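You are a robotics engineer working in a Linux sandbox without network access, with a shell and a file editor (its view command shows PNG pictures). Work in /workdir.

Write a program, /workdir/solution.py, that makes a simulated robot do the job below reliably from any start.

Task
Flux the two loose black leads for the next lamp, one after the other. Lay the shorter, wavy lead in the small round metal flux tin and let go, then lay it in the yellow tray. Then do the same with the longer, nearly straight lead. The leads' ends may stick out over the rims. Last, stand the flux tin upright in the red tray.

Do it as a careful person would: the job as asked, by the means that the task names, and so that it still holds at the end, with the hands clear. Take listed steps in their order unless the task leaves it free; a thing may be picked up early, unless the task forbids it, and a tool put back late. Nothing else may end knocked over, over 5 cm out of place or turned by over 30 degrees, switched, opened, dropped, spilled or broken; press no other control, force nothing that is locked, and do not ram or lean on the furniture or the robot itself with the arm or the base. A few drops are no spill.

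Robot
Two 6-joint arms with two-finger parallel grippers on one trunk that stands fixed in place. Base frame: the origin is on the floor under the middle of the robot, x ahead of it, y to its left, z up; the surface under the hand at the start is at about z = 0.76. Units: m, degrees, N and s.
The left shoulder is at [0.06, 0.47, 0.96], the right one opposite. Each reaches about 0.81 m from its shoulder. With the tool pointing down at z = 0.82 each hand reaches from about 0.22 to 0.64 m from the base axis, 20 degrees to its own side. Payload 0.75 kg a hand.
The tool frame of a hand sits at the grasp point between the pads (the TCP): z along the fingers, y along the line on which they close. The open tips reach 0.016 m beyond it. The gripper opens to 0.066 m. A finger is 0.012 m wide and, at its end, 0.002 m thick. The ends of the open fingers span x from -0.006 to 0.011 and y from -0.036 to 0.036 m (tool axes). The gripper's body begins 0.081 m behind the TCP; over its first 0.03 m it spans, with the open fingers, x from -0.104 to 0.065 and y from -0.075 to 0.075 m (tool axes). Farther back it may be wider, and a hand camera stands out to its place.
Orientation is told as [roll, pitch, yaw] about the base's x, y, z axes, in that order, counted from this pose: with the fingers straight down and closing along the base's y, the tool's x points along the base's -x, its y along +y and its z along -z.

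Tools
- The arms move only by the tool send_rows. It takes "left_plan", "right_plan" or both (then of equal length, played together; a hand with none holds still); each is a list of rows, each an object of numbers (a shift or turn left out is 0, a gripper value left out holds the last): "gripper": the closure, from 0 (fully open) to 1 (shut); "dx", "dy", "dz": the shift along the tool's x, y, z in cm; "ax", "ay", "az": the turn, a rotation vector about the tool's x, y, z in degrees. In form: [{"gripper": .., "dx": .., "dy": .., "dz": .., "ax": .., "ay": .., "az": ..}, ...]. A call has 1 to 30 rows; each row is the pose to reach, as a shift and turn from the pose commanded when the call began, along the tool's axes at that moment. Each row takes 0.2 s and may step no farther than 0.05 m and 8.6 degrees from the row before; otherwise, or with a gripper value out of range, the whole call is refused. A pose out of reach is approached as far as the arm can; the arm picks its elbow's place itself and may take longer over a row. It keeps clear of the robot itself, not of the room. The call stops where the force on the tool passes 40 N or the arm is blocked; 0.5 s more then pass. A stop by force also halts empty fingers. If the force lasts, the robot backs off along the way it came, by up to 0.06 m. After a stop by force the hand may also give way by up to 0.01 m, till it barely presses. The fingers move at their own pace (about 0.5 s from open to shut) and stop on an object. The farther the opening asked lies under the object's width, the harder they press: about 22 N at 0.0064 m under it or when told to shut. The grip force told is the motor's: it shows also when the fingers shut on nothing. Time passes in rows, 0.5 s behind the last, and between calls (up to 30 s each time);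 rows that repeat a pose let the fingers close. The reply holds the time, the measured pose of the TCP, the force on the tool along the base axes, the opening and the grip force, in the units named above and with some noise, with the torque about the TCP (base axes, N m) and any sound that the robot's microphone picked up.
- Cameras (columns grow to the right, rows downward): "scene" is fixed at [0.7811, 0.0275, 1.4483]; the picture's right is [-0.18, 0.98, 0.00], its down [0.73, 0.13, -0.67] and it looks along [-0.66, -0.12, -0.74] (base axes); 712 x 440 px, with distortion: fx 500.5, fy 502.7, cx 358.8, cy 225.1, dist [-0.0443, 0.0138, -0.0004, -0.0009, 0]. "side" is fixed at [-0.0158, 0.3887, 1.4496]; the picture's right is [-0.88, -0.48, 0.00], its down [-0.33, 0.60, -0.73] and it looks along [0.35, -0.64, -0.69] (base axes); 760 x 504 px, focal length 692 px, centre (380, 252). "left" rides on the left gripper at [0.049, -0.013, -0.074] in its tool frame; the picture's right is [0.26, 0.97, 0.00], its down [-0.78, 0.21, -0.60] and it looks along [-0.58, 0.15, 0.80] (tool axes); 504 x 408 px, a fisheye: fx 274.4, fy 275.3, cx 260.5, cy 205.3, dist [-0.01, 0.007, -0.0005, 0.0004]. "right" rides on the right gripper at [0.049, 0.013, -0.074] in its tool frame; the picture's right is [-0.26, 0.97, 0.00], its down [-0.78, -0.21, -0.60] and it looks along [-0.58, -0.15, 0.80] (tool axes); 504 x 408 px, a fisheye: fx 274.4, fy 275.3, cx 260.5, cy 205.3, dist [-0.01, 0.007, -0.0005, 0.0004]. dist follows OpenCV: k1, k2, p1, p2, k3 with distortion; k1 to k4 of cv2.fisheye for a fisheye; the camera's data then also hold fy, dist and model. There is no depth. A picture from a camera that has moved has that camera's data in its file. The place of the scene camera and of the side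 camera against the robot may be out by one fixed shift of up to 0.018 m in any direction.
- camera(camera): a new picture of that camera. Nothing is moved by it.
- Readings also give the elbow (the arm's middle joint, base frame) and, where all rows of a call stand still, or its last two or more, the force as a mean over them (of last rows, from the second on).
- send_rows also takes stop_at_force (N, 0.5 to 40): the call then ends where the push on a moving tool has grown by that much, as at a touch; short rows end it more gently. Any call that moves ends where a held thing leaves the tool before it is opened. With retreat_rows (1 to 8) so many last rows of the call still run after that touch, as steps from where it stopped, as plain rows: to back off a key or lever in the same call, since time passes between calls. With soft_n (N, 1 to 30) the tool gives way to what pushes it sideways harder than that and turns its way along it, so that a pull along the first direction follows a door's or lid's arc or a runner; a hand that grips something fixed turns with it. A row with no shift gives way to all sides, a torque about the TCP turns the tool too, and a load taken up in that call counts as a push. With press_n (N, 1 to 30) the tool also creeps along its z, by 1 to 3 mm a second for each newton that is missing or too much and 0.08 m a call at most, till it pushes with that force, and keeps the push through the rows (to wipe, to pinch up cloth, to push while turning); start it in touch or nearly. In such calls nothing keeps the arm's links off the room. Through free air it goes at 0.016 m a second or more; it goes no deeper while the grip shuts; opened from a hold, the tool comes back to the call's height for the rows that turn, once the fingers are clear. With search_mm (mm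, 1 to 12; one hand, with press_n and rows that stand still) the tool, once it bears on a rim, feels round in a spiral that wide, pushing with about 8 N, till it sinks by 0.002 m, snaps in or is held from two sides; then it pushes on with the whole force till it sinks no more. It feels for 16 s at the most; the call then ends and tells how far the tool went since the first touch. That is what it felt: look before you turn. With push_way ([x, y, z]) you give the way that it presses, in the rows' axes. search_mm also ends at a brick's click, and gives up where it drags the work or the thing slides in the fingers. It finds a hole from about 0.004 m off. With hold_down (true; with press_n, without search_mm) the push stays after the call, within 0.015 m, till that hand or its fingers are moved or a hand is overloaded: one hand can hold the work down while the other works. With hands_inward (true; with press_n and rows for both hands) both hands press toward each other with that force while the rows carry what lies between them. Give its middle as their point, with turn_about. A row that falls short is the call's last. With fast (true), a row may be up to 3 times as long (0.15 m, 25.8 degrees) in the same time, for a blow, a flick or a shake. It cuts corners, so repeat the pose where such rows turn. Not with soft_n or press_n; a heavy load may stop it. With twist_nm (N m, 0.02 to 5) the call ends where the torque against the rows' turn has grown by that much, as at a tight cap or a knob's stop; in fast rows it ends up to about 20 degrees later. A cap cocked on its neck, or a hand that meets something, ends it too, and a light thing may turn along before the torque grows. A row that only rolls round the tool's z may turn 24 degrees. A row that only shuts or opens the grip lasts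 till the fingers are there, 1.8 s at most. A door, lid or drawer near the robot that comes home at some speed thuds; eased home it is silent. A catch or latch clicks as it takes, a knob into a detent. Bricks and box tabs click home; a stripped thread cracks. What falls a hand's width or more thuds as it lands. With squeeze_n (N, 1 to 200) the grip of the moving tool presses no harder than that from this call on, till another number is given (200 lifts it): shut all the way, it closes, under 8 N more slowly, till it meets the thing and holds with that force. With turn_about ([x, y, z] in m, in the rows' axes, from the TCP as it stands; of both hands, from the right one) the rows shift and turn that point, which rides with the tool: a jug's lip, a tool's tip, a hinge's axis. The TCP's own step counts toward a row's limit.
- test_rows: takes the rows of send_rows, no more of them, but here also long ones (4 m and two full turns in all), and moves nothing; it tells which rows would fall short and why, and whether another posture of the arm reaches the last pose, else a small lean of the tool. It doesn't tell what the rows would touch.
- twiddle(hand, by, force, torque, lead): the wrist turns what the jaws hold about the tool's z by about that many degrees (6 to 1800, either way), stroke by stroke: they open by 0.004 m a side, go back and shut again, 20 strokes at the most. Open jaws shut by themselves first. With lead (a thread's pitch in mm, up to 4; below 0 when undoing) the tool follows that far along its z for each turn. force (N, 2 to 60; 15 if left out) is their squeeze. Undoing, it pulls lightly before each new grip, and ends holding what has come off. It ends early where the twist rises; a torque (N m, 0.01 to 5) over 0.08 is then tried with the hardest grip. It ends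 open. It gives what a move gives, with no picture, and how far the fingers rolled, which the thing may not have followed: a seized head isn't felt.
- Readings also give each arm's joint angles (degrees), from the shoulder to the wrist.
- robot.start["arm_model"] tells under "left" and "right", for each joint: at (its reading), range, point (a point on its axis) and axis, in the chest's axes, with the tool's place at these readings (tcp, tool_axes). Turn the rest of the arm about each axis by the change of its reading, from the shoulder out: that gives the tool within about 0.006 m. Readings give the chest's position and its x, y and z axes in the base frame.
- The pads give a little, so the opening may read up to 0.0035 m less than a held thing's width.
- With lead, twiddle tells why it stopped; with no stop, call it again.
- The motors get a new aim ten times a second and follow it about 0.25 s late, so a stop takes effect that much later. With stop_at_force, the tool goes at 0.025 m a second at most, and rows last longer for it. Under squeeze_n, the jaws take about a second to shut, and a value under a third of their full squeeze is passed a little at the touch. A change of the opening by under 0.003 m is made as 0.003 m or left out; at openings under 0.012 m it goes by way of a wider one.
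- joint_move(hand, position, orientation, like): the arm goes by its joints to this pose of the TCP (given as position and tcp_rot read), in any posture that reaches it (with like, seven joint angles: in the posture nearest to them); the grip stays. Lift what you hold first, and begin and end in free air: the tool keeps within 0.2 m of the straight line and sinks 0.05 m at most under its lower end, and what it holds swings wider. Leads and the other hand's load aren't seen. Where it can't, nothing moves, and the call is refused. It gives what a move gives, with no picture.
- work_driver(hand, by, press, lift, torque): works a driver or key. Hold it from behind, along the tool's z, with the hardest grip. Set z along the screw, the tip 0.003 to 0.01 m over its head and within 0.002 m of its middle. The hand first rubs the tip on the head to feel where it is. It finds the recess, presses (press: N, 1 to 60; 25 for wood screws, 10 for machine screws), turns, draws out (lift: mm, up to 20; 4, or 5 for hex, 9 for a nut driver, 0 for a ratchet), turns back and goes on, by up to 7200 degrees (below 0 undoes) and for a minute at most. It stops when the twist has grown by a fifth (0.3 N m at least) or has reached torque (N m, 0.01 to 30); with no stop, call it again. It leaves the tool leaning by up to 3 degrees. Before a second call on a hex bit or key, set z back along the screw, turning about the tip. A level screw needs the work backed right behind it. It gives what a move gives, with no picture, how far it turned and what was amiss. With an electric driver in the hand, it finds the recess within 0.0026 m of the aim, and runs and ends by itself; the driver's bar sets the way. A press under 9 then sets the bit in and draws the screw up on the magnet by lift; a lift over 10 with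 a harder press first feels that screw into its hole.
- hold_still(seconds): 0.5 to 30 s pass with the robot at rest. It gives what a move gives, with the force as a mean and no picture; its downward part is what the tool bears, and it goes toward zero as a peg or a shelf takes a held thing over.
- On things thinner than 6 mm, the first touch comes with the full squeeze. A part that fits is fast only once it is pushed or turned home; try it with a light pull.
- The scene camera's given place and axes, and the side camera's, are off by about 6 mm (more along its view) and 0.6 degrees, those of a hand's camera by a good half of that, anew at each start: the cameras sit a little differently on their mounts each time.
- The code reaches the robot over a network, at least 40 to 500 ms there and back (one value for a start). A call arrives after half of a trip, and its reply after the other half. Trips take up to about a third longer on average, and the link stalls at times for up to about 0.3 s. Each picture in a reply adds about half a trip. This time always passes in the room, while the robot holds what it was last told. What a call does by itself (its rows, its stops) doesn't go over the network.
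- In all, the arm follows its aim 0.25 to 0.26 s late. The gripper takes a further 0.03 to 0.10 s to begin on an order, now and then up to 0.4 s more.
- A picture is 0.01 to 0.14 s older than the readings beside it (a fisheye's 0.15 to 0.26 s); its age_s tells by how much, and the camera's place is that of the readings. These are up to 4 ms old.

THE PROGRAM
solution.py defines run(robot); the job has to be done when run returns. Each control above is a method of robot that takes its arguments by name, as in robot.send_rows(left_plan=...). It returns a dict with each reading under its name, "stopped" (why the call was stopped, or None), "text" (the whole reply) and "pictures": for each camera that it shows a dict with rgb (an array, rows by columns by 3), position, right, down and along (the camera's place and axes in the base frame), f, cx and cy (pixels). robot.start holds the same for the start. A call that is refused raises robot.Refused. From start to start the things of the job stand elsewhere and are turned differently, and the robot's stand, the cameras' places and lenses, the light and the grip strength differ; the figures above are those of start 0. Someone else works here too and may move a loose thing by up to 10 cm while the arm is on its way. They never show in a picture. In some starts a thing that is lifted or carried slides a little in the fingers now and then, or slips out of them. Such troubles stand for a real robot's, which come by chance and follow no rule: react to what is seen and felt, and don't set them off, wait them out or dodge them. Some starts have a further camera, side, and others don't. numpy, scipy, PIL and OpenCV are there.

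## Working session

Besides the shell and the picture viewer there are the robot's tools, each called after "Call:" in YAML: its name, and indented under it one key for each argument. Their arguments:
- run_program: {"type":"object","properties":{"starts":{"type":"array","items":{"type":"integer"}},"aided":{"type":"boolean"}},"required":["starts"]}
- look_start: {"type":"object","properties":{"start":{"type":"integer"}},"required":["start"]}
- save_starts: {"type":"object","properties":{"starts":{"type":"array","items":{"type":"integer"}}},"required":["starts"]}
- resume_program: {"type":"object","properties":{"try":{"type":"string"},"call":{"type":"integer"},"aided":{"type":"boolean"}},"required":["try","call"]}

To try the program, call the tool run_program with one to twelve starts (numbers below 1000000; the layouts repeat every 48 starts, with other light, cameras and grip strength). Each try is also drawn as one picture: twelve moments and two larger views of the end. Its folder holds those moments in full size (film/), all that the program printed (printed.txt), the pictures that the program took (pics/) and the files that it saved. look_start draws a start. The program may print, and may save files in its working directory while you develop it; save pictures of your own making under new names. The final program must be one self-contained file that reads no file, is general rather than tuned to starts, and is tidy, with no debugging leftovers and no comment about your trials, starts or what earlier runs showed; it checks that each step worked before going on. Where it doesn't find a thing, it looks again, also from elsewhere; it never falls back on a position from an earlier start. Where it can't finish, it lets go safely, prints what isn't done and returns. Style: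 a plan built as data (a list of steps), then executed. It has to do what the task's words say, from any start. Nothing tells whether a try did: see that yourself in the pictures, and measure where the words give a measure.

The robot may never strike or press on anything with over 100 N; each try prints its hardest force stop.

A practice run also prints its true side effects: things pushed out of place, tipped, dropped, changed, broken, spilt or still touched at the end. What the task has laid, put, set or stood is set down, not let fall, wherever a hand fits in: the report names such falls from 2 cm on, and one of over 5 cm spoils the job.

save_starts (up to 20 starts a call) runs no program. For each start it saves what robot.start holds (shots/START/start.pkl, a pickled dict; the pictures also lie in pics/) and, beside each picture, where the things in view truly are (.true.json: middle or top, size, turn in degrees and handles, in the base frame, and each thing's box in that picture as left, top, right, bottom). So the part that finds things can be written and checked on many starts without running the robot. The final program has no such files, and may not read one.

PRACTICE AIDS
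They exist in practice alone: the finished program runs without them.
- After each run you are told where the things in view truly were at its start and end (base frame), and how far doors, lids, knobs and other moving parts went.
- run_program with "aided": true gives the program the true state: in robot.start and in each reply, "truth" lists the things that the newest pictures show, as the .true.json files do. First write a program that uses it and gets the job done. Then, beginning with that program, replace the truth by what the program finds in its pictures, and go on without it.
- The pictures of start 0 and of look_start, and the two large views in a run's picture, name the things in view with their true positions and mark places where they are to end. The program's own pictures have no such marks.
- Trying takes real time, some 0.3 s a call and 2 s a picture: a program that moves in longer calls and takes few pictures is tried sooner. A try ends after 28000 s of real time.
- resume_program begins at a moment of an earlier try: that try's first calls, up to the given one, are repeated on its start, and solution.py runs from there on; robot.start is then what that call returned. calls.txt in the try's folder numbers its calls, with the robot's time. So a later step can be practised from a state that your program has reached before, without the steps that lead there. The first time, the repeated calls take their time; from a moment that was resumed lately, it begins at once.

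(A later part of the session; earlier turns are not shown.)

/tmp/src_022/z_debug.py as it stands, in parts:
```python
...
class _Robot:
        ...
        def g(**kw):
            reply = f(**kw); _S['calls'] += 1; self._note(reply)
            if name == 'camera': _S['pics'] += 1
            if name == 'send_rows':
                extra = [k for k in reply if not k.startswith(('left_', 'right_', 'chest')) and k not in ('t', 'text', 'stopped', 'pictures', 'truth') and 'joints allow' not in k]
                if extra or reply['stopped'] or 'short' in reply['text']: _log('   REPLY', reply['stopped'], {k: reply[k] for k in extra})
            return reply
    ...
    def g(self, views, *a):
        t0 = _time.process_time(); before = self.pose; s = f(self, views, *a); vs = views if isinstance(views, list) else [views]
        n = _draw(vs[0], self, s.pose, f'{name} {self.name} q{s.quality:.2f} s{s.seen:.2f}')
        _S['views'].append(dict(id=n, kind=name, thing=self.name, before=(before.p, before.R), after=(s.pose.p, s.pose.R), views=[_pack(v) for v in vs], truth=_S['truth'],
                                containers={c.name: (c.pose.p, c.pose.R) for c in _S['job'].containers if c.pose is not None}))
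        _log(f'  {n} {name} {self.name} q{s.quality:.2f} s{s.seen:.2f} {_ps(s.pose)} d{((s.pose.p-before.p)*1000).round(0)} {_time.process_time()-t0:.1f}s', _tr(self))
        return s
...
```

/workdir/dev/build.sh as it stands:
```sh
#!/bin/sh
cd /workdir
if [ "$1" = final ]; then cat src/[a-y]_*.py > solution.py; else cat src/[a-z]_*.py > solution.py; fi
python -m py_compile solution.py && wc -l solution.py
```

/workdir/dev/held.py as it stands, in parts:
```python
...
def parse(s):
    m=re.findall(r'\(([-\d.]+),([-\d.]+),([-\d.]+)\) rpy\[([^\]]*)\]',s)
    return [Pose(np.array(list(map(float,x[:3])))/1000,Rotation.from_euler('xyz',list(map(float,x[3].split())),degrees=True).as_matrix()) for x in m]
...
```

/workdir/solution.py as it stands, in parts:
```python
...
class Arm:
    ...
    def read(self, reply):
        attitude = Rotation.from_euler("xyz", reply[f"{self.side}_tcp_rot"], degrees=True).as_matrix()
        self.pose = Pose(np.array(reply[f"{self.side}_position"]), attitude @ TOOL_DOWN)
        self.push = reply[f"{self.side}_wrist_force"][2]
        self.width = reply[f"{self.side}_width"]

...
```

View /workdir/runs/036_start121/film.png

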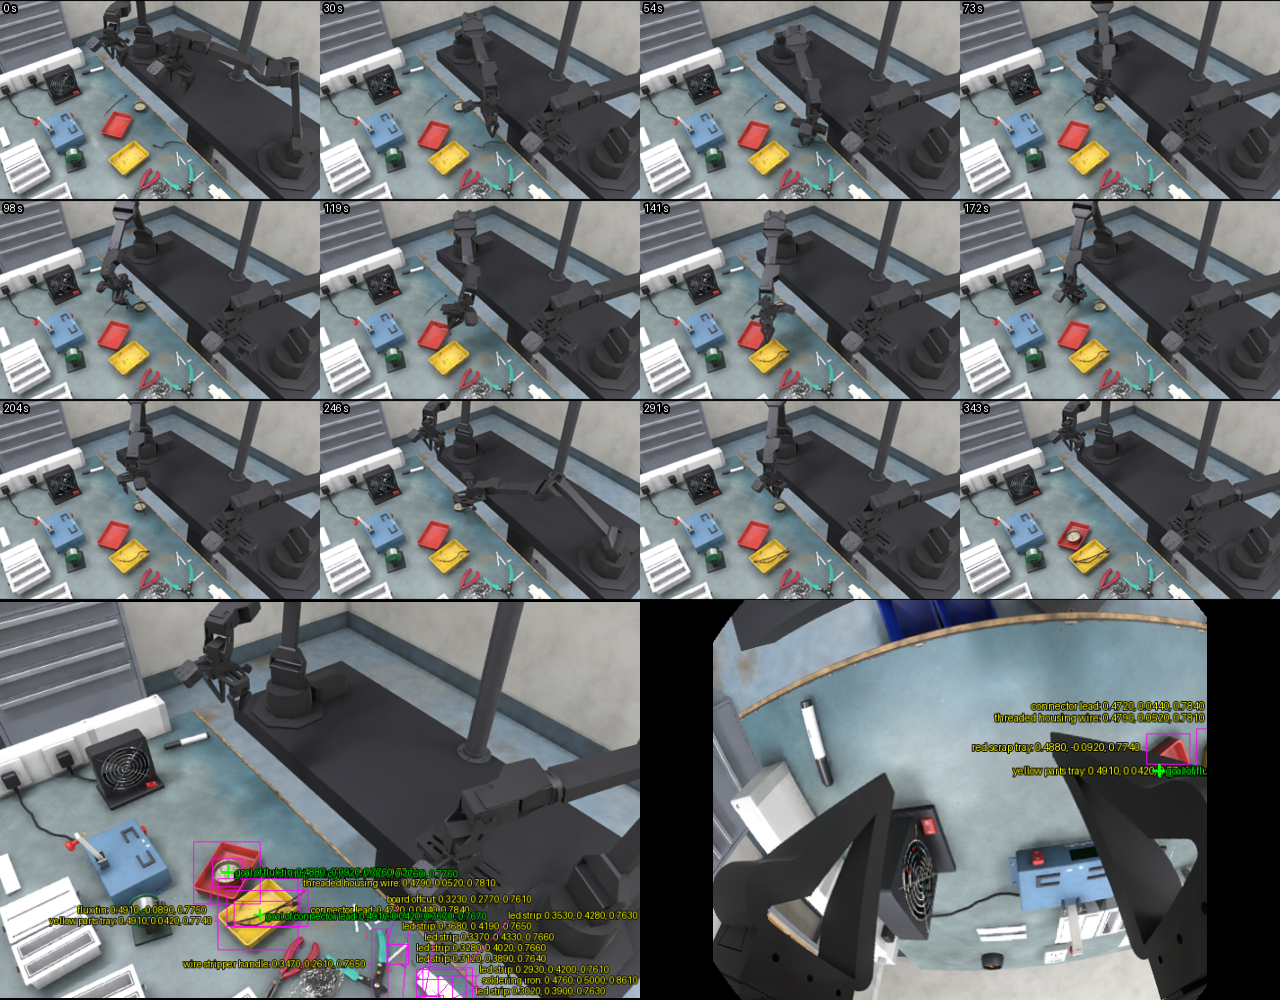

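```bash
cd /workdir/dev; awk '/STEP the wavy lead into the yellow/{f++} /STEP the straight lead into the flux/{if(f==1)f=5} f==1' ../runs/036_start117/log.txt | grep -v "rise" | cut -c1-200; echo;  awk '/STEP the straight lead into the yellow/{f++} /STEP the flux/{if(f==1)f=5} f==1' ../runs/036_start117/log.txt | grep -v "rise" | cut -c1-200; echo; awk '/STEP the straight lead into the flux/{f++} /STEP the straight lead into the yel/{if(f==1)f=5} f==1' ../runs/036_start118/log.txt | grep -v "rise" | cut -c1-200
```

```text
[ 50 115.7] STEP the wavy lead into the yellow tray
[ 54 124.6]   v09 examine wavy lead q0.92 s1.00 (315,-104,785.0) rpy[ 110.   25. -173.] d[-1. -1. -0.] 1.4s TRUE [ 322. -103.  786.] yaw 172.0 tilt 0 z [0.76, 0.813]
[ 55 137.1]    move l n=24 err [-1.7 -1.7  2.6] at (298,348,1002.6) rpy[-1. -0. -0.] q[-26.  -5. 107.  -1.  77. -26.]
[ 59 144.6]   v10 examine wavy lead q0.98 s1.00 (314,-100,785.6) rpy[106.  24. 178.] d[-1.  4.  1.] 1.3s TRUE [ 322. -103.  786.] yaw 172.0 tilt 0 z [0.76, 0.813]
[ 59 144.6]  take right cost 23.8 (315,-103,786.4) rpy[  7.  -0. -13.] open 0.022 grounded True anchor [  9. -13.   3.]
[ 61 151.6]   v11 follow wavy lead q0.96 s1.00 (318,-101,785.3) rpy[106.  24. 178.] d[ 3. -1. -0.] 0.1s TRUE [ 322. -103.  786.] yaw 172.0 tilt 0 z [0.76, 0.813]
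[ 62 154.4]    grip 0.022 -> 0.0223 push 4.3 z 823.8
[ 70 165.5]    sink 22 touch=True tipz=771.8 797.1/6 793.8/5 792.8/6 789.4/6 788.8/7 788.7/10 788.7/8
[ 71 167.2]    grip 0.01 -> 0.0103 push 4.8 z 788.4
[ 75 172.6]    sink 6 touch=True tipz=771.4 788.4/5 788.2/8 788.1/10 788.1/8 788.2/6
[ 76 174.6]    grip 0.0 -> 0.0029 push 5.0 z 787.9
[ 80 187.9]   v12 follow yellow tray q0.75 s0.32 (499,38,788.0) rpy[  0.   0. 140.] d[58. -9.  0.] 0.3s TRUE [509.  51. 774.] yaw -23.0 tilt 0 z [0.76, 0.788]
[ 82 192.3]   v13 follow yellow tray q0.91 s0.42 (508,46,788.0) rpy[  0.   0. 150.] d[9. 8. 0.] 0.3s TRUE [509.  51. 774.] yaw -23.0 tilt 0 z [0.76, 0.788]
[ 82 192.3]  lay cost 31.4 (504,47,784.9) rpy[-37.   1. 156.] open 0.014 thing (505,45,782.4) rpy[149.   9.   0.] width 0.0029
[ 84 198.0]    move r n=2 err [-3.8 -5.2  2.1] at (501,42,796.0) rpy[-37.   1. 156.] q[  46.   68.   45.   21.   32. -124.]
[ 89 204.8]    sink 10 touch=False tipz=772.1 796.0/5 792.7/3 791.3/6 789.6/6 787.3/5 785.5/5
[ 90 206.5]    grip 0.014 -> 0.0132 push 6.8 z 787.3
[ 91 208.8]    move r n=4 err [-0.8 -1.2 -5.9] at (495,30,849.1) rpy[-37.   1. 155.] q[  46.   60.   50.   19.   36. -121.]
[ 95 214.9]   v14 examine wavy lead q0.84 s1.00 (486,40,777.6) rpy[126.   8.   6.] d[-15.   1.  -5.] 1.4s TRUE [489.  37. 778.] yaw -2.0 tilt 0 z [0.763, 0.793]
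[ 95 214.9]  result True

[135 290.2] STEP the straight lead into the yellow tray
[139 297.2]   v19 examine straight lead q0.98 s1.00 (316,-100,782.2) rpy[ 83.   0. -49.] d[ 1. -4.  0.] 1.1s TRUE [ 325. -105.  775.] yaw 148.0 tilt 0 z [0.762, 0.788]
[144 317.6]   v20 examine straight lead q0.87 s1.00 (324,-106,782.5) rpy[ 68.   1. -44.] d[ 7. -6.  0.] 1.2s TRUE [ 325. -105.  775.] yaw 148.0 tilt 0 z [0.762, 0.788]
[144 317.6]  take left cost 26.9 (318,-95,797.0) rpy[ -7. -20. -41.] open 0.022 grounded False anchor [-9. -2. -3.]
[146 323.7]   v21 follow straight lead q0.88 s0.85 (315,-99,782.5) rpy[ 68.   1. -43.] d[-8.  7. -0.] 0.0s TRUE [ 325. -105.  775.] yaw 148.0 tilt 0 z [0.762, 0.788]
[147 326.6]    grip 0.022 -> 0.0223 push 1.2 z 833.9
[148 328.1]    move l n=1 err [ 0.4  1.2 -3. ] at (310,-88,815.2) rpy[ -7. -19. -40.] q[-66.  59.  53.   3.  47. -27.]
[156 339.2]    sink 11 touch=True tipz=786.4 809.4/5 806.3/5 804.3/6 803.9/7 803.8/6 803.8/8 803.6/10 803.6/6
[157 341.2]    grip 0.0 -> 0.0024 push 5.3 z 804.1
[159 348.1]    move l n=15 err [-20.9  17.    2.5] at (496,53,865.5) rpy[ -1. -11. -30.] q[-44.  62.  36.   2.  71. -15.]
[160 348.1]   v22 follow yellow tray q0.94 s0.58 (502,37,788.0) rpy[  0.   0. 160.] d[0. 0. 0.] 0.2s TRUE [504.  42. 774.] yaw -23.0 tilt 0 z [0.76, 0.788]
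[160 348.1]  lay cost 22.1 (471,53,803.0) rpy[ -0. -10. -25.] open 0.022 thing (477,48,786.6) rpy[ 75.  11. -26.] width 0.0024
[162 354.0]    move l n=3 err [-0.7 -1.9  2.6] at (470,51,814.6) rpy[ -1. -11. -25.] q[-47.  61.  48.   4.  61. -23.]
[167 360.7]    sink 11 touch=False tipz=787.2 814.6/6 812.6/5 808.7/3 808.1/5 805.2/5 804.6/6
[168 362.7]    grip 0.022 -> 0.0216 push 3.2 z 801.1
[173 369.2]   v23 examine straight lead q0.96 s1.00 (481,38,779.5) rpy[-177.   13.  -26.] d[ 5. -8. -9.] 1.2s TRUE [489.  42. 783.] yaw 167.0 tilt 0 z [0.764, 0.801]
[173 369.2]  result True

[ 84 150.9] STEP the straight lead into the flux tin
[ 86 161.2]    move r n=10 err [2.1 2.5 0. ] at (296,-277,850.0) rpy[  0.   0. -15.] q[ 39.  16. 117.   0.  47.  55.]
[ 89 162.9]   v13 examine straight lead q0.99 s1.00 (306,-297,762.2) rpy[180.  -4. 164.] d[-2.  9. -1.] 0.5s TRUE [ 310. -303.  762.] yaw 178.0 tilt 0 z [0.759, 0.765]
[ 89 162.9]  take right cost 24.1 (291,-288,778.5) rpy[ -7.   0. -13.] open 0.022 grounded True anchor [21.  3.  2.]
[ 91 171.9]   v14 follow straight lead q0.88 s1.00 (306,-296,762.3) rpy[180.  -4. 162.] d[-0.  2.  0.] 0.1s TRUE [ 310. -303.  762.] yaw 178.0 tilt 0 z [0.759, 0.765]
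[ 92 173.8]    grip 0.022 -> 0.0216 push 5.1 z 816.5
[102 183.8]    sink 22 touch=True tipz=760.7 788.8/6 787.0/6 784.9/6 782.4/7 780.4/6 777.8/7 777.6/13 777.6/11 777.6/8
[103 185.4]    grip 0.01 -> 0.01 push 3.6 z 777.6
[107 189.3]    sink 6 touch=True tipz=760.0 777.6/4 776.9/9 776.8/15 776.8/6 776.9/3
[108 191.0]    grip 0.0 -> 0.0027 push 5.3 z 776.6
[109 192.8]    move r n=4 err [-2.6 -3.6 -1.6] at (287,-289,844.4) rpy[ -7.   0. -15.] q[ 41.  18. 116.  -5.  53.  59.]
[110 197.7]    move r n=19 err [3.4 0.7 4.4] at (340,-33,844.8) rpy[-0. -4. 42.] q[58. 49. 65. -2. 63. 17.]
[111 197.7]   v15 follow flux tin q0.98 s0.79 (317,-61,783.0) rpy[-0. -0.  0.] d[ 0. -0.  0.] 0.1s TRUE [320. -61. 771.] yaw 11.0 tilt 0 z [0.76, 0.783]
[111 197.7]  lay cost 23.3 (306,-68,799.0) rpy[-0. -4. 42.] open 0.022 thing (321,-59,783.4) rpy[ 173.   -0. -140.] width 0.0027
[118 206.6]    sink 10 touch=False tipz=783.1 809.6/5 807.8/6 804.8/4 803.4/5 802.3/7 800.4/7
[119 209.0]    grip 0.022 -> 0.0219 push 0.9 z 800.4
[120 210.7]    move r n=3 err [-1.2 -2.4 -4.7] at (303,-71,850.3) rpy[-1. -4. 42.] q[59. 39. 80. -2. 57. 18.]
[124 214.0]   v16 examine straight lead q0.98 s1.00 (326,-51,781.6) rpy[109.   2.  41.] d[ 5.  7. -3.] 1.5s TRUE [325. -51. 775.] yaw -123.0 tilt 0 z [0.761, 0.789]
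[124 214.0]  take right cost 23.6 (324,-54,796.3) rpy[ 0.  0. 41.] open 0.022 grounded False anchor [-7. -2.  1.]
[126 225.2]   v17 follow straight lead q0.83 s0.91 (319,-58,781.6) rpy[109.   2.  41.] d[-7. -6. -0.] 0.1s TRUE [325. -51. 775.] yaw -123.0 tilt 0 z [0.761, 0.789]
[127 227.2]    grip 0.022 -> 0.0224 push 3.2 z 834.0
[135 235.4]    sink 11 touch=False tipz=778.9 807.9/6 805.2/6 803.3/6 801.0/4 798.8/5 797.3/6 795.9/5
[136 236.9]    grip 0.0 -> 0.003 push 3.7 z 795.5
[139 240.9]   v18 follow flux tin q0.96 s1.00 (316,-62,783.0) rpy[-0.  0. -0.] d[-0. -0.  0.] 0.1s TRUE [319. -62. 771.] yaw 11.0 tilt 0 z [0.76, 0.783]
[139 240.9]  lay cost 22.8 (311,-69,796.6) rpy[ 0. -2. 50.] open 0.022 thing (313,-66,782.0) rpy[109.   0.  50.] width 0.003
[144 248.4]    sink 6 touch=False tipz=781.0 803.9/4 801.6/4 798.3/4 798.1/5
[145 250.8]    grip 0.022 -> 0.0219 push 1.0 z 797.8
[149 255.7]    move r n=3 err [0.4 3.7 1. ] at (316,-95,871.5) rpy[ 0. -0. 50.] q[56. 37. 79.  0. 63.  5.]
[150 255.7]   v19 examine straight lead q0.95 s1.00 (320,-60,782.0) rpy[89.  1. 51.] d[ 7.  8. -1.] 1.2s TRUE [318. -60. 775.] yaw -114.0 tilt 0 z [0.763, 0.788]
[150 255.7]  result True
```

```bash
cd /workdir; sh dev/build.sh final; awk 'length>120' solution.py; grep -n -i "truth\|open(\|pickle\|debug\|trial\|start [0-9]" solution.py; python -m pyflakes solution.py 2>&1 | head; python - <<'E'
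import ast,re
s=open('/workdir/solution.py').read(); t=ast.parse(s)
names=set()
for n in ast.walk(t):
    if isinstance(n,(ast.FunctionDef,ast.ClassDef)): names.add(n.name)
    if isinstance(n,ast.Name) and n.id.isupper(): names.add(n.id)
    if isinstance(n,ast.alias): names.add(n.asname or n.name)
print('used once:',[n for n in sorted(names) if len(re.findall(r'\b'+n+r'\b',s))<2])
E
rm -rf /tmp/src_036; cp -r src /tmp/src_036
```

```text
1443 solution.py
python3.13: No module named pyflakes
used once: ['__getitem__', '__matmul__', '__str__', 'run']
```

Call:
run_program:
  starts: [34,35,36,37,38,39,40]

```text
start 34: the program ran to its end; ended at 377 s after 224 calls; force stops 0; side effects: none; picture: runs/037_start34/film.png
truly, at the start (base frame, m): threaded housing wire middle [0.286, 0.009, 0.765], turned 39.0 degrees; flux tin middle [0.303, -0.113, 0.771], turned -110.0 degrees; yellow parts tray middle [0.433, 0.037, 0.774], turned -71.0 degrees; connector lead middle [0.444, -0.329, 0.762], turned -130.0 degrees; red scrap tray middle [0.51, -0.13, 0.774], turned -90.0 degrees; board offcut middle [0.331, 0.163, 0.761], turned -124.0 degrees; board offcut middle [0.322, 0.181, 0.761], turned -96.0 degrees; board offcut middle [0.299, 0.199, 0.761], turned 173.0 degrees; insulation scrap middle [0.342, 0.212, 0.761], turned -122.0 degrees; insulation scrap middle [0.302, 0.227, 0.761], turned -144.0 degrees; wire stripper handle middle [0.347, 0.261, 0.765], turned to -0.0 degrees (shut 38.0, open 0.0); tester switch middle [0.592, -0.31, 0.786], turned to -11.0 degrees (shut -11.0, open 11.0); board offcut middle [0.323, 0.277, 0.761], turned -176.0 degrees; wire stripper middle [0.412, 0.262, 0.764], turned -88.0 degrees; fan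 switch middle [0.504, -0.47, 0.776], turned to -11.0 degrees (shut -11.0, open 11.0); long-nose pliers handle middle [0.49, 0.185, 0.766], turned to 0.0 degrees (shut 14.0, open 0.0)
truly, at the end (base frame, m): threaded housing wire middle [0.425, 0.032, 0.778], turned 129.0 degrees; flux tin middle [0.507, -0.129, 0.775], turned -112.0 degrees; yellow parts tray middle [0.433, 0.037, 0.774], turned -71.0 degrees; connector lead middle [0.456, 0.018, 0.781], turned -21.0 degrees; red scrap tray middle [0.512, -0.128, 0.774], turned -90.0 degrees; led strip middle [0.312, 0.389, 0.764], turned -88.0 degrees; led strip middle [0.302, 0.39, 0.763], turned 94.0 degrees; led strip middle [0.328, 0.402, 0.766], turned -90.0 degrees; soldering iron middle [0.476, 0.5, 0.861], turned 52.0 degrees; led strip middle [0.293, 0.42, 0.761], turned -90.0 degrees; board offcut middle [0.323, 0.277, 0.761], turned -176.0 degrees; led strip middle [0.337, 0.433, 0.766], turned -90.0 degrees; led strip middle [0.328, 0.428, 0.762], turned -91.0 degrees; led strip middle [0.368, 0.419, 0.765], turned 106.0 degrees; led strip middle [0.353, 0.428, 0.763], turned 89.0 degrees; wire stripper handle middle [0.347, 0.261, 0.765], turned to -0.0 degrees (shut 38.0, open 0.0)
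truly, parts that move: wire stripper handle turns from 38 (shut) to 0 (open) degrees: -0 at the start, -0 to -0 on the way, -0 at the end; tester switch turns from -11 (shut) to 11 (open) degrees: -11 at the start, -11 to -11 on the way, -11 at the end; fan switch turns from -11 (shut) to 11 (open) degrees: -11 at the start, -11 to -11 on the way, -11 at the end; long-nose pliers handle turns from 14 (shut) to 0 (open) degrees: 0 at the start, 0 to 0 on the way, 0 at the end; solder reel turns from 0 (shut) to 360 (open) degrees: -0 at the start, -0 to -0 on the way, -0 at the end; fan rotor turns from 0 (shut) to 360 (open) degrees: 0.1 at the start, 0.1 to 0.1 on the way, 0.1 at the end; tester clamp arm turns from 0 (shut) to 105 (open) degrees: 105 at the start, 105 to 105 on the way, 105 at the end
Taking the straight lead into the flux tin: the right arm was stopped: stopped in row 8 (right hand): the held thing left the tool; the commanded pose is now the measured one.
While letting go: the straight lead isn't in the fingers.
All done.

start 35: the program ran to its end; ended at 401 s after 201 calls; force stops 0; side effects: none; picture: runs/037_start35/film.png
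truly, at the start (base frame, m): threaded housing wire middle [0.273, 0.098, 0.765], turned 66.0 degrees; flux tin middle [0.28, -0.048, 0.771], turned 163.0 degrees; yellow parts tray middle [0.442, 0.057, 0.774], turned 3.0 degrees; connector lead middle [0.29, -0.215, 0.762], turned -30.0 degrees; red scrap tray middle [0.46, -0.08, 0.774], turned -90.0 degrees; board offcut middle [0.281, 0.213, 0.761], turned -124.0 degrees; board offcut middle [0.272, 0.231, 0.761], turned -96.0 degrees; insulation scrap middle [0.292, 0.262, 0.761], turned -122.0 degrees; board offcut middle [0.249, 0.249, 0.761], turned 173.0 degrees; long-nose pliers handle middle [0.44, 0.235, 0.766], turned to 0.0 degrees (shut 14.0, open 0.0); long-nose pliers middle [0.474, 0.227, 0.766], turned -90.0 degrees; insulation scrap middle [0.252, 0.277, 0.761], turned -144.0 degrees; bag of black screws middle [0.424, 0.285, 0.773]; wire stripper middle [0.362, 0.312, 0.764], turned -88.0 degrees; wire stripper handle middle [0.297, 0.311, 0.765], turned to -0.0 degrees (shut 38.0, open 0.0); board offcut middle [0.273, 0.327, 0.761], turned -176.0 degrees
truly, at the end (base frame, m): threaded housing wire middle [0.438, 0.059, 0.769], turned 38.0 degrees; flux tin middle [0.463, -0.079, 0.775], turned 113.0 degrees; yellow parts tray middle [0.44, 0.059, 0.774], turned 3.0 degrees; connector lead middle [0.428, 0.065, 0.782], turned -14.0 degrees; red scrap tray middle [0.461, -0.078, 0.774], turned -90.0 degrees; wire stripper handle middle [0.297, 0.311, 0.765], turned to -0.0 degrees (shut 38.0, open 0.0); board offcut middle [0.273, 0.327, 0.761], turned -176.0 degrees; soldering iron middle [0.426, 0.55, 0.861], turned 52.0 degrees; wire stripper middle [0.362, 0.312, 0.764], turned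 -88.0 degrees; led strip middle [0.261, 0.439, 0.764], turned -88.0 degrees; led strip middle [0.278, 0.452, 0.766], turned -90.0 degrees; led strip middle [0.252, 0.44, 0.763], turned 94.0 degrees; led strip middle [0.318, 0.469, 0.765], turned 106.0 degrees; board offcut middle [0.249, 0.249, 0.761], turned 173.0 degrees; led strip middle [0.303, 0.479, 0.763], turned 89.0 degrees; led strip middle [0.287, 0.483, 0.766], turned -90.0 degrees
truly, parts that move: long-nose pliers handle turns from 14 (shut) to 0 (open) degrees: 0 at the start, 0 to 0 on the way, 0 at the end; wire stripper handle turns from 38 (shut) to 0 (open) degrees: -0 at the start, -0 to -0 on the way, -0 at the end; solder reel turns from 0 (shut) to 360 (open) degrees: -0 at the start, -0 to -0 on the way, -0 at the end; tester switch turns from -11 (shut) to 11 (open) degrees: -11 at the start, -11 to -11 on the way, -11 at the end; fan rotor turns from 0 (shut) to 360 (open) degrees: 0.1 at the start, 0.1 to 0.1 on the way, 0.1 at the end; fan switch turns from -11 (shut) to 11 (open) degrees: -11 at the start, -11 to -11 on the way, -11 at the end; tester clamp arm turns from 0 (shut) to 105 (open) degrees: 105 at the start, 105 to 105 on the way, 105 at the end
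All done.

start 36: the program ran to its end; ended at 439 s after 232 calls; force stops 0; side effects: none; picture: runs/037_start36/film.png
truly, at the start (base frame, m): threaded housing wire middle [0.301, 0.131, 0.765], turned 178.0 degrees; flux tin middle [0.264, -0.048, 0.771], turned -109.0 degrees; yellow parts tray middle [0.512, 0.113, 0.774], turned -179.0 degrees; connector lead middle [0.271, -0.233, 0.762], turned -112.0 degrees; red scrap tray middle [0.46, -0.08, 0.774], turned -90.0 degrees; long-nose pliers middle [0.474, 0.227, 0.766], turned -90.0 degrees; long-nose pliers handle middle [0.44, 0.235, 0.766], turned to 0.0 degrees (shut 14.0, open 0.0); bag of black screws middle [0.424, 0.285, 0.773]; board offcut middle [0.281, 0.213, 0.761], turned -124.0 degrees; wire stripper middle [0.362, 0.312, 0.764], turned -88.0 degrees; board offcut middle [0.272, 0.231, 0.761], turned -96.0 degrees; insulation scrap middle [0.292, 0.262, 0.761], turned -122.0 degrees; bag of nylon washers middle [0.469, 0.326, 0.777]; board offcut middle [0.249, 0.249, 0.761], turned 173.0 degrees; wire stripper handle middle [0.297, 0.311, 0.765], turned to -0.0 degrees (shut 38.0, open 0.0); insulation scrap middle [0.252, 0.277, 0.761], turned -144.0 degrees
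truly, at the end (base frame, m): threaded housing wire middle [0.509, 0.128, 0.77], turned -21.0 degrees; flux tin middle [0.461, -0.071, 0.775], turned -150.0 degrees; yellow parts tray middle [0.51, 0.114, 0.774], turned -179.0 degrees; connector lead middle [0.486, 0.131, 0.781], turned -22.0 degrees; red scrap tray middle [0.46, -0.077, 0.774], turned -90.0 degrees; wire stripper handle middle [0.297, 0.311, 0.765], turned to -0.0 degrees (shut 38.0, open 0.0); board offcut middle [0.273, 0.327, 0.761], turned -176.0 degrees; wire stripper middle [0.362, 0.312, 0.764], turned -88.0 degrees; soldering iron middle [0.426, 0.55, 0.861], turned 52.0 degrees; insulation scrap middle [0.292, 0.262, 0.761], turned -122.0 degrees; led strip middle [0.262, 0.439, 0.764], turned -88.0 degrees; led strip middle [0.278, 0.452, 0.766], turned -90.0 degrees; led strip middle [0.252, 0.44, 0.763], turned 94.0 degrees; led strip middle [0.319, 0.469, 0.765], turned 106.0 degrees; bag of black screws middle [0.424, 0.285, 0.773]; fan rotor middle [0.5, -0.46, 0.844], turned to 0.1 degrees (shut 0.0, open 360.0)
truly, parts that move: long-nose pliers handle turns from 14 (shut) to 0 (open) degrees: 0 at the start, 0 to 0 on the way, 0 at the end; wire stripper handle turns from 38 (shut) to 0 (open) degrees: -0 at the start, -0 to -0 on the way, -0 at the end; solder reel turns from 0 (shut) to 360 (open) degrees: -0 at the start, -0 to -0 on the way, -0 at the end; tester switch turns from -11 (shut) to 11 (open) degrees: -11 at the start, -11 to -11 on the way, -11 at the end; fan rotor turns from 0 (shut) to 360 (open) degrees: 0.1 at the start, 0.1 to 0.1 on the way, 0.1 at the end; fan switch turns from -11 (shut) to 11 (open) degrees: -11 at the start, -11 to -11 on the way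, -11 at the end; tester clamp arm turns from 0 (shut) to 105 (open) degrees: 105 at the start, 105 to 105 on the way, 105 at the end
Taking the straight lead into the flux tin: the right arm was stopped: stopped in row 4 (right hand): the held thing left the tool; the commanded pose is now the measured one.
While letting go: the straight lead isn't in the fingers.
All done.

start 37: the program ran to its end; ended at 311 s after 180 calls; force stops 0; side effects: none; picture: runs/037_start37/film.png
truly, at the start (base frame, m): threaded housing wire middle [0.221, 0.086, 0.765], turned -93.0 degrees; flux tin middle [0.341, -0.17, 0.771], turned 125.0 degrees; yellow parts tray middle [0.44, 0.087, 0.774], turned -1.0 degrees; connector lead middle [0.384, -0.291, 0.762], turned 156.0 degrees; red scrap tray middle [0.459, -0.128, 0.774], turned 94.0 degrees; fan rotor middle [0.5, -0.46, 0.844], turned to 0.1 degrees (shut 0.0, open 360.0); tester switch middle [0.542, -0.26, 0.786], turned to -11.0 degrees (shut -11.0, open 11.0); fan switch middle [0.454, -0.42, 0.776], turned to -11.0 degrees (shut -11.0, open 11.0); fume extractor fan middle [0.5, -0.46, 0.837], turned -90.0 degrees; tester clamp arm middle [0.674, -0.2, 0.876], turned to 105.0 degrees (shut 0.0, open 105.0); board offcut middle [0.281, 0.213, 0.761], turned -124.0 degrees; board offcut middle [0.272, 0.231, 0.761], turned -96.0 degrees; marker pen middle [0.29, -0.55, 0.769], turned -10.0 degrees; board offcut middle [0.249, 0.249, 0.761], turned 173.0 degrees; long-nose pliers middle [0.474, 0.227, 0.766], turned -90.0 degrees; long-nose pliers handle middle [0.44, 0.235, 0.766], turned to 0.0 degrees (shut 14.0, open 0.0)
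truly, at the end (base frame, m): threaded housing wire middle [0.438, 0.062, 0.783], turned 134.0 degrees; flux tin middle [0.466, -0.124, 0.775], turned 118.0 degrees; yellow parts tray middle [0.439, 0.085, 0.774], turned -1.0 degrees; connector lead middle [0.42, 0.092, 0.785], turned 163.0 degrees; red scrap tray middle [0.46, -0.128, 0.774], turned 94.0 degrees; wire stripper handle middle [0.297, 0.311, 0.765], turned to -0.0 degrees (shut 38.0, open 0.0); board offcut middle [0.273, 0.327, 0.761], turned -176.0 degrees; soldering iron middle [0.426, 0.55, 0.861], turned 52.0 degrees; wire stripper middle [0.362, 0.312, 0.764], turned -88.0 degrees; led strip middle [0.262, 0.439, 0.764], turned -88.0 degrees; led strip middle [0.278, 0.452, 0.766], turned -90.0 degrees; led strip middle [0.252, 0.44, 0.763], turned 94.0 degrees; led strip middle [0.319, 0.469, 0.765], turned 106.0 degrees; board offcut middle [0.249, 0.249, 0.761], turned 173.0 degrees; bag of black screws middle [0.424, 0.285, 0.773]; led strip middle [0.303, 0.478, 0.763], turned 89.0 degrees
truly, parts that move: fan rotor turns from 0 (shut) to 360 (open) degrees: 0.1 at the start, 0.1 to 0.1 on the way, 0.1 at the end; tester switch turns from -11 (shut) to 11 (open) degrees: -11 at the start, -11 to -11 on the way, -11 at the end; fan switch turns from -11 (shut) to 11 (open) degrees: -11 at the start, -11 to -11 on the way, -11 at the end; tester clamp arm turns from 0 (shut) to 105 (open) degrees: 105 at the start, 105 to 105 on the way, 105 at the end; long-nose pliers handle turns from 14 (shut) to 0 (open) degrees: 0 at the start, 0 to 0 on the way, 0 at the end; wire stripper handle turns from 38 (shut) to 0 (open) degrees: -0 at the start, -0 to -0 on the way, -0 at the end; solder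 reel turns from 0 (shut) to 360 (open) degrees: -0 at the start, -0 to -0 on the way, -0 at the end
All done.

start 38: the program ran to its end; ended at 406 s after 202 calls; force stops 0; side effects: none; picture: runs/037_start38/film.png
truly, at the start (base frame, m): threaded housing wire middle [0.329, 0.081, 0.765], turned 153.0 degrees; flux tin middle [0.354, -0.069, 0.771], turned -13.0 degrees; yellow parts tray middle [0.464, 0.099, 0.774], turned 89.0 degrees; connector lead middle [0.372, -0.223, 0.762], turned 67.0 degrees; red scrap tray middle [0.51, -0.08, 0.774], turned -90.0 degrees; board offcut middle [0.331, 0.213, 0.761], turned -124.0 degrees; board offcut middle [0.322, 0.231, 0.761], turned -96.0 degrees; long-nose pliers handle middle [0.49, 0.235, 0.766], turned to 0.0 degrees (shut 14.0, open 0.0); long-nose pliers middle [0.524, 0.227, 0.766], turned -90.0 degrees; board offcut middle [0.299, 0.249, 0.761], turned 173.0 degrees; bag of black screws middle [0.474, 0.285, 0.773]; wire stripper middle [0.412, 0.312, 0.764], turned -88.0 degrees; wire stripper handle middle [0.347, 0.311, 0.765], turned to -0.0 degrees (shut 38.0, open 0.0); board offcut middle [0.323, 0.327, 0.761], turned -176.0 degrees; tester switch middle [0.592, -0.26, 0.786], turned to -11.0 degrees (shut -11.0, open 11.0); bag of nylon washers middle [0.519, 0.326, 0.777]
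truly, at the end (base frame, m): threaded housing wire middle [0.475, 0.086, 0.781], turned -115.0 degrees; flux tin middle [0.504, -0.079, 0.775], turned -61.0 degrees; yellow parts tray middle [0.463, 0.098, 0.774], turned 89.0 degrees; connector lead middle [0.466, 0.112, 0.78], turned 74.0 degrees; red scrap tray middle [0.509, -0.08, 0.774], turned -90.0 degrees; board offcut middle [0.323, 0.327, 0.761], turned -176.0 degrees; wire stripper handle middle [0.347, 0.311, 0.765], turned to -0.0 degrees (shut 38.0, open 0.0); led strip middle [0.312, 0.439, 0.764], turned -88.0 degrees; led strip middle [0.302, 0.44, 0.763], turned 94.0 degrees; led strip middle [0.328, 0.452, 0.766], turned -90.0 degrees; led strip middle [0.293, 0.47, 0.761], turned -90.0 degrees; board offcut middle [0.322, 0.231, 0.761], turned -96.0 degrees; wire stripper middle [0.412, 0.312, 0.764], turned -88.0 degrees; led strip middle [0.337, 0.483, 0.766], turned -90.0 degrees; led strip middle [0.369, 0.469, 0.765], turned 106.0 degrees; led strip middle [0.353, 0.478, 0.763], turned 89.0 degrees
truly, parts that move: long-nose pliers handle turns from 14 (shut) to 0 (open) degrees: 0 at the start, 0 to 0 on the way, 0 at the end; wire stripper handle turns from 38 (shut) to 0 (open) degrees: -0 at the start, -0 to -0 on the way, -0 at the end; tester switch turns from -11 (shut) to 11 (open) degrees: -11 at the start, -11 to -11 on the way, -11 at the end; solder reel turns from 0 (shut) to 360 (open) degrees: -0 at the start, -0 to -0 on the way, -0 at the end; fan switch turns from -11 (shut) to 11 (open) degrees: -11 at the start, -11 to -11 on the way, -11 at the end; fan rotor turns from 0 (shut) to 360 (open) degrees: 0.1 at the start, 0.1 to 0.1 on the way, 0.1 at the end; tester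 clamp arm turns from 0 (shut) to 105 (open) degrees: 105 at the start, 105 to 105 on the way, 105 at the end
All done.

start 39: the program ran to its end; ended at 357 s after 204 calls; force stops 0; side effects: none; picture: runs/037_start39/film.png
truly, at the start (base frame, m): threaded housing wire middle [0.296, 0.078, 0.765], turned -20.0 degrees; flux tin middle [0.349, -0.041, 0.771], turned -97.0 degrees; yellow parts tray middle [0.492, 0.104, 0.774], turned 168.0 degrees; connector lead middle [0.353, -0.269, 0.762], turned -139.0 degrees; red scrap tray middle [0.517, -0.115, 0.774], turned 88.0 degrees; board offcut middle [0.331, 0.213, 0.761], turned -124.0 degrees; board offcut middle [0.322, 0.231, 0.761], turned -96.0 degrees; board offcut middle [0.299, 0.249, 0.761], turned 173.0 degrees; insulation scrap middle [0.342, 0.262, 0.761], turned -122.0 degrees; insulation scrap middle [0.302, 0.277, 0.761], turned -144.0 degrees; long-nose pliers middle [0.524, 0.227, 0.766], turned -90.0 degrees; long-nose pliers handle middle [0.49, 0.235, 0.766], turned to 0.0 degrees (shut 14.0, open 0.0); wire stripper handle middle [0.347, 0.311, 0.765], turned to -0.0 degrees (shut 38.0, open 0.0); wire stripper middle [0.412, 0.312, 0.764], turned -88.0 degrees; bag of black screws middle [0.474, 0.285, 0.773]; board offcut middle [0.323, 0.327, 0.761], turned -176.0 degrees
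truly, at the end (base frame, m): threaded housing wire middle [0.493, 0.114, 0.769], turned -37.0 degrees; flux tin middle [0.517, -0.11, 0.775], turned -151.0 degrees; yellow parts tray middle [0.491, 0.106, 0.774], turned 169.0 degrees; connector lead middle [0.503, 0.087, 0.779], turned -37.0 degrees; red scrap tray middle [0.519, -0.112, 0.774], turned 89.0 degrees; board offcut middle [0.323, 0.327, 0.761], turned -176.0 degrees; wire stripper handle middle [0.347, 0.311, 0.765], turned to -0.0 degrees (shut 38.0, open 0.0); led strip middle [0.311, 0.439, 0.764], turned -88.0 degrees; led strip middle [0.302, 0.44, 0.763], turned 94.0 degrees; led strip middle [0.328, 0.452, 0.766], turned -90.0 degrees; board offcut middle [0.299, 0.249, 0.761], turned 173.0 degrees; led strip middle [0.293, 0.47, 0.761], turned -90.0 degrees; board offcut middle [0.322, 0.231, 0.761], turned -96.0 degrees; wire stripper middle [0.412, 0.312, 0.764], turned -88.0 degrees; led strip middle [0.328, 0.478, 0.762], turned -91.0 degrees; led strip middle [0.337, 0.483, 0.766], turned -90.0 degrees
truly, parts that move: long-nose pliers handle turns from 14 (shut) to 0 (open) degrees: 0 at the start, 0 to 0 on the way, 0 at the end; wire stripper handle turns from 38 (shut) to 0 (open) degrees: -0 at the start, -0 to -0 on the way, -0 at the end; solder reel turns from 0 (shut) to 360 (open) degrees: -0 at the start, -0 to -0 on the way, -0 at the end; tester switch turns from -11 (shut) to 11 (open) degrees: -11 at the start, -11 to -11 on the way, -11 at the end; tester clamp arm turns from 0 (shut) to 105 (open) degrees: 105 at the start, 105 to 105 on the way, 105 at the end; fan switch turns from -11 (shut) to 11 (open) degrees: -11 at the start, -11 to -11 on the way, -11 at the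 end; fan rotor turns from 0 (shut) to 360 (open) degrees: 0.1 at the start, 0.1 to 0.1 on the way, 0.1 at the end
All done.

start 40: the program ran to its end; ended at 381 s after 219 calls; force stops 0; side effects: none; picture: runs/037_start40/film.png
truly, at the start (base frame, m): threaded housing wire middle [0.225, 0.126, 0.765], turned 68.0 degrees; flux tin middle [0.251, -0.17, 0.771], turned -98.0 degrees; yellow parts tray middle [0.388, 0.097, 0.774], turned 87.0 degrees; connector lead middle [0.428, -0.243, 0.762], turned -48.0 degrees; red scrap tray middle [0.46, -0.08, 0.774], turned -90.0 degrees; board offcut middle [0.281, 0.213, 0.761], turned -124.0 degrees; tester switch middle [0.542, -0.26, 0.786], turned to -11.0 degrees (shut -11.0, open 11.0); board offcut middle [0.272, 0.231, 0.761], turned -96.0 degrees; long-nose pliers middle [0.474, 0.227, 0.766], turned -90.0 degrees; long-nose pliers handle middle [0.44, 0.235, 0.766], turned to 0.0 degrees (shut 14.0, open 0.0); board offcut middle [0.249, 0.249, 0.761], turned 173.0 degrees; bag of black screws middle [0.424, 0.285, 0.773]; wire stripper middle [0.362, 0.312, 0.764], turned -88.0 degrees; wire stripper handle middle [0.297, 0.311, 0.765], turned to -0.0 degrees (shut 38.0, open 0.0); tester clamp arm middle [0.674, -0.2, 0.876], turned to 105.0 degrees (shut 0.0, open 105.0); fan rotor middle [0.5, -0.46, 0.844], turned to 0.1 degrees (shut 0.0, open 360.0)
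truly, at the end (base frame, m): threaded housing wire middle [0.391, 0.079, 0.778], turned 122.0 degrees; flux tin middle [0.473, -0.072, 0.775], turned -115.0 degrees; yellow parts tray middle [0.384, 0.091, 0.774], turned 87.0 degrees; connector lead middle [0.405, 0.068, 0.782], turned 142.0 degrees; red scrap tray middle [0.462, -0.079, 0.774], turned -90.0 degrees; wire stripper handle middle [0.297, 0.311, 0.765], turned to -0.0 degrees (shut 38.0, open 0.0); board offcut middle [0.273, 0.327, 0.761], turned -176.0 degrees; soldering iron middle [0.426, 0.55, 0.861], turned 52.0 degrees; wire stripper middle [0.362, 0.312, 0.764], turned -88.0 degrees; led strip middle [0.262, 0.439, 0.764], turned -88.0 degrees; led strip middle [0.278, 0.452, 0.766], turned -90.0 degrees; led strip middle [0.252, 0.44, 0.763], turned 94.0 degrees; led strip middle [0.319, 0.469, 0.765], turned 106.0 degrees; board offcut middle [0.249, 0.249, 0.761], turned 173.0 degrees; led strip middle [0.303, 0.478, 0.763], turned 89.0 degrees; led strip middle [0.287, 0.483, 0.766], turned -90.0 degrees
truly, parts that move: tester switch turns from -11 (shut) to 11 (open) degrees: -11 at the start, -11 to -11 on the way, -11 at the end; long-nose pliers handle turns from 14 (shut) to 0 (open) degrees: 0 at the start, 0 to 0 on the way, 0 at the end; wire stripper handle turns from 38 (shut) to 0 (open) degrees: -0 at the start, -0 to -0 on the way, -0 at the end; tester clamp arm turns from 0 (shut) to 105 (open) degrees: 105 at the start, 105 to 105 on the way, 105 at the end; fan rotor turns from 0 (shut) to 360 (open) degrees: 0.1 at the start, 0.1 to 0.1 on the way, 0.1 at the end; solder reel turns from 0 (shut) to 360 (open) degrees: -0 at the start, -0 to -0 on the way, -0 at the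 end; fan switch turns from -11 (shut) to 11 (open) degrees: -11 at the start, -11 to -11 on the way, -11 at the end
Taking the straight lead into the flux tin: the right arm was stopped: stopped in row 5 (right hand): the held thing left the tool; the commanded pose is now the measured one.
While letting go: the straight lead isn't in the fingers.
All done.
```

```bash
cd /workdir/runs; python - <<'E'
import glob,re,collections
cnt=collections.Counter(); n=0
for f in sorted(glob.glob('0[123][0-9]_*/log.txt')):
    r=int(f[:3])
    if r<17 or 25<=r<=33 or r==35: continue
    n+=1
    L=open(f).read().split('\n'); step=None
    for i,l in enumerate(L):
        m=re.search(r'STEP the (\w+).* into the (\w+)',l)
        if m: step=m[1][0]+'>'+m[2][0]
        m=re.search(r'\[ *(\d+) +([\d.]+)\] +grip 0.0 -> (\S+)',l)
        if m: g=(int(m[1]),float(m[2]),m[3])
        m=re.search(r'\[ *(\d+) +([\d.]+)\] +REPLY stopped in row (\d+).*held thing',l)
        if m:
            print(f.split('/')[0],step,'width',g[2],'calls after grip',int(m[1])-g[0],'s after',round(float(m[2])-g[1],1),'row',m[3]); cnt[step]+=1
print(n,cnt)
E
ls 037_start34 037_start34/pics | head -70; cat 037_start34/printed.txt
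```

```text
019_start57 w>y width 0.0028 calls after grip 1 s after 2.3 row 7
019_start57 s>f width 0.003 calls after grip 2 s after 4.8 row 8
019_start58 s>f width 0.0026 calls after grip 1 s after 2.2 row 6
021_start73 f>r width 0.0021 calls after grip 1 s after 2.1 row 5
023_start15 s>f width 0.0029 calls after grip 1 s after 2.2 row 5
023_start15 s>f width 0.0029 calls after grip 2 s after 7.2 row 18
024_start57 s>y width 0.003 calls after grip 4 s after 9.4 row 8
024_start57 s>y width 0.0025 calls after grip 2 s after 7.5 row 21
024_start57 s>y width 0.003 calls after grip 2 s after 4.3 row 5
034_start108 s>f width 0.0028 calls after grip 7 s after 12.7 row 2
034_start111 s>f width 0.0029 calls after grip 2 s after 6.1 row 16
034_start112 f>r width 0.0027 calls after grip 2 s after 4.9 row 10
76 Counter({'s>f': 6, 's>y': 3, 'f>r': 2, 'w>y': 1})
037_start34:
calls.txt
film
film.png
pics
printed.txt
solution.py

037_start34/pics:
000_left.json
000_left.png
000_right.json
000_right.png
000_scene.json
000_scene.png
000_side.json
000_side.png
004_right.json
004_right.png
007_right.json
007_right.png
009_right.json
009_right.png
012_right.json
012_right.png
014_right.json
014_right.png
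017_right.json
017_right.png
041_right.json
041_right.png
055_right.json
055_right.png
057_right.json
057_right.png
060_right.json
060_right.png
062_right.json
062_right.png
067_left.json
067_left.png
069_left.json
069_left.png
072_left.json
072_left.png
087_left.json
087_left.png
099_left.json
099_left.png
101_left.json
101_left.png
105_right.json
105_right.png
107_right.json
107_right.png
110_right.json
110_right.png
135_right.json
135_right.png
137_right.json
137_right.png
139_right.json
139_right.png
142_right.json
142_right.png
144_right.json
144_right.png
146_right.json
146_right.png
148_right.json
Taking the straight lead into the flux tin: the right arm was stopped: stopped in row 8 (right hand): the held thing left the tool; the commanded pose is now the measured one.
While letting go: the straight lead isn't in the fingers.
All done.
```

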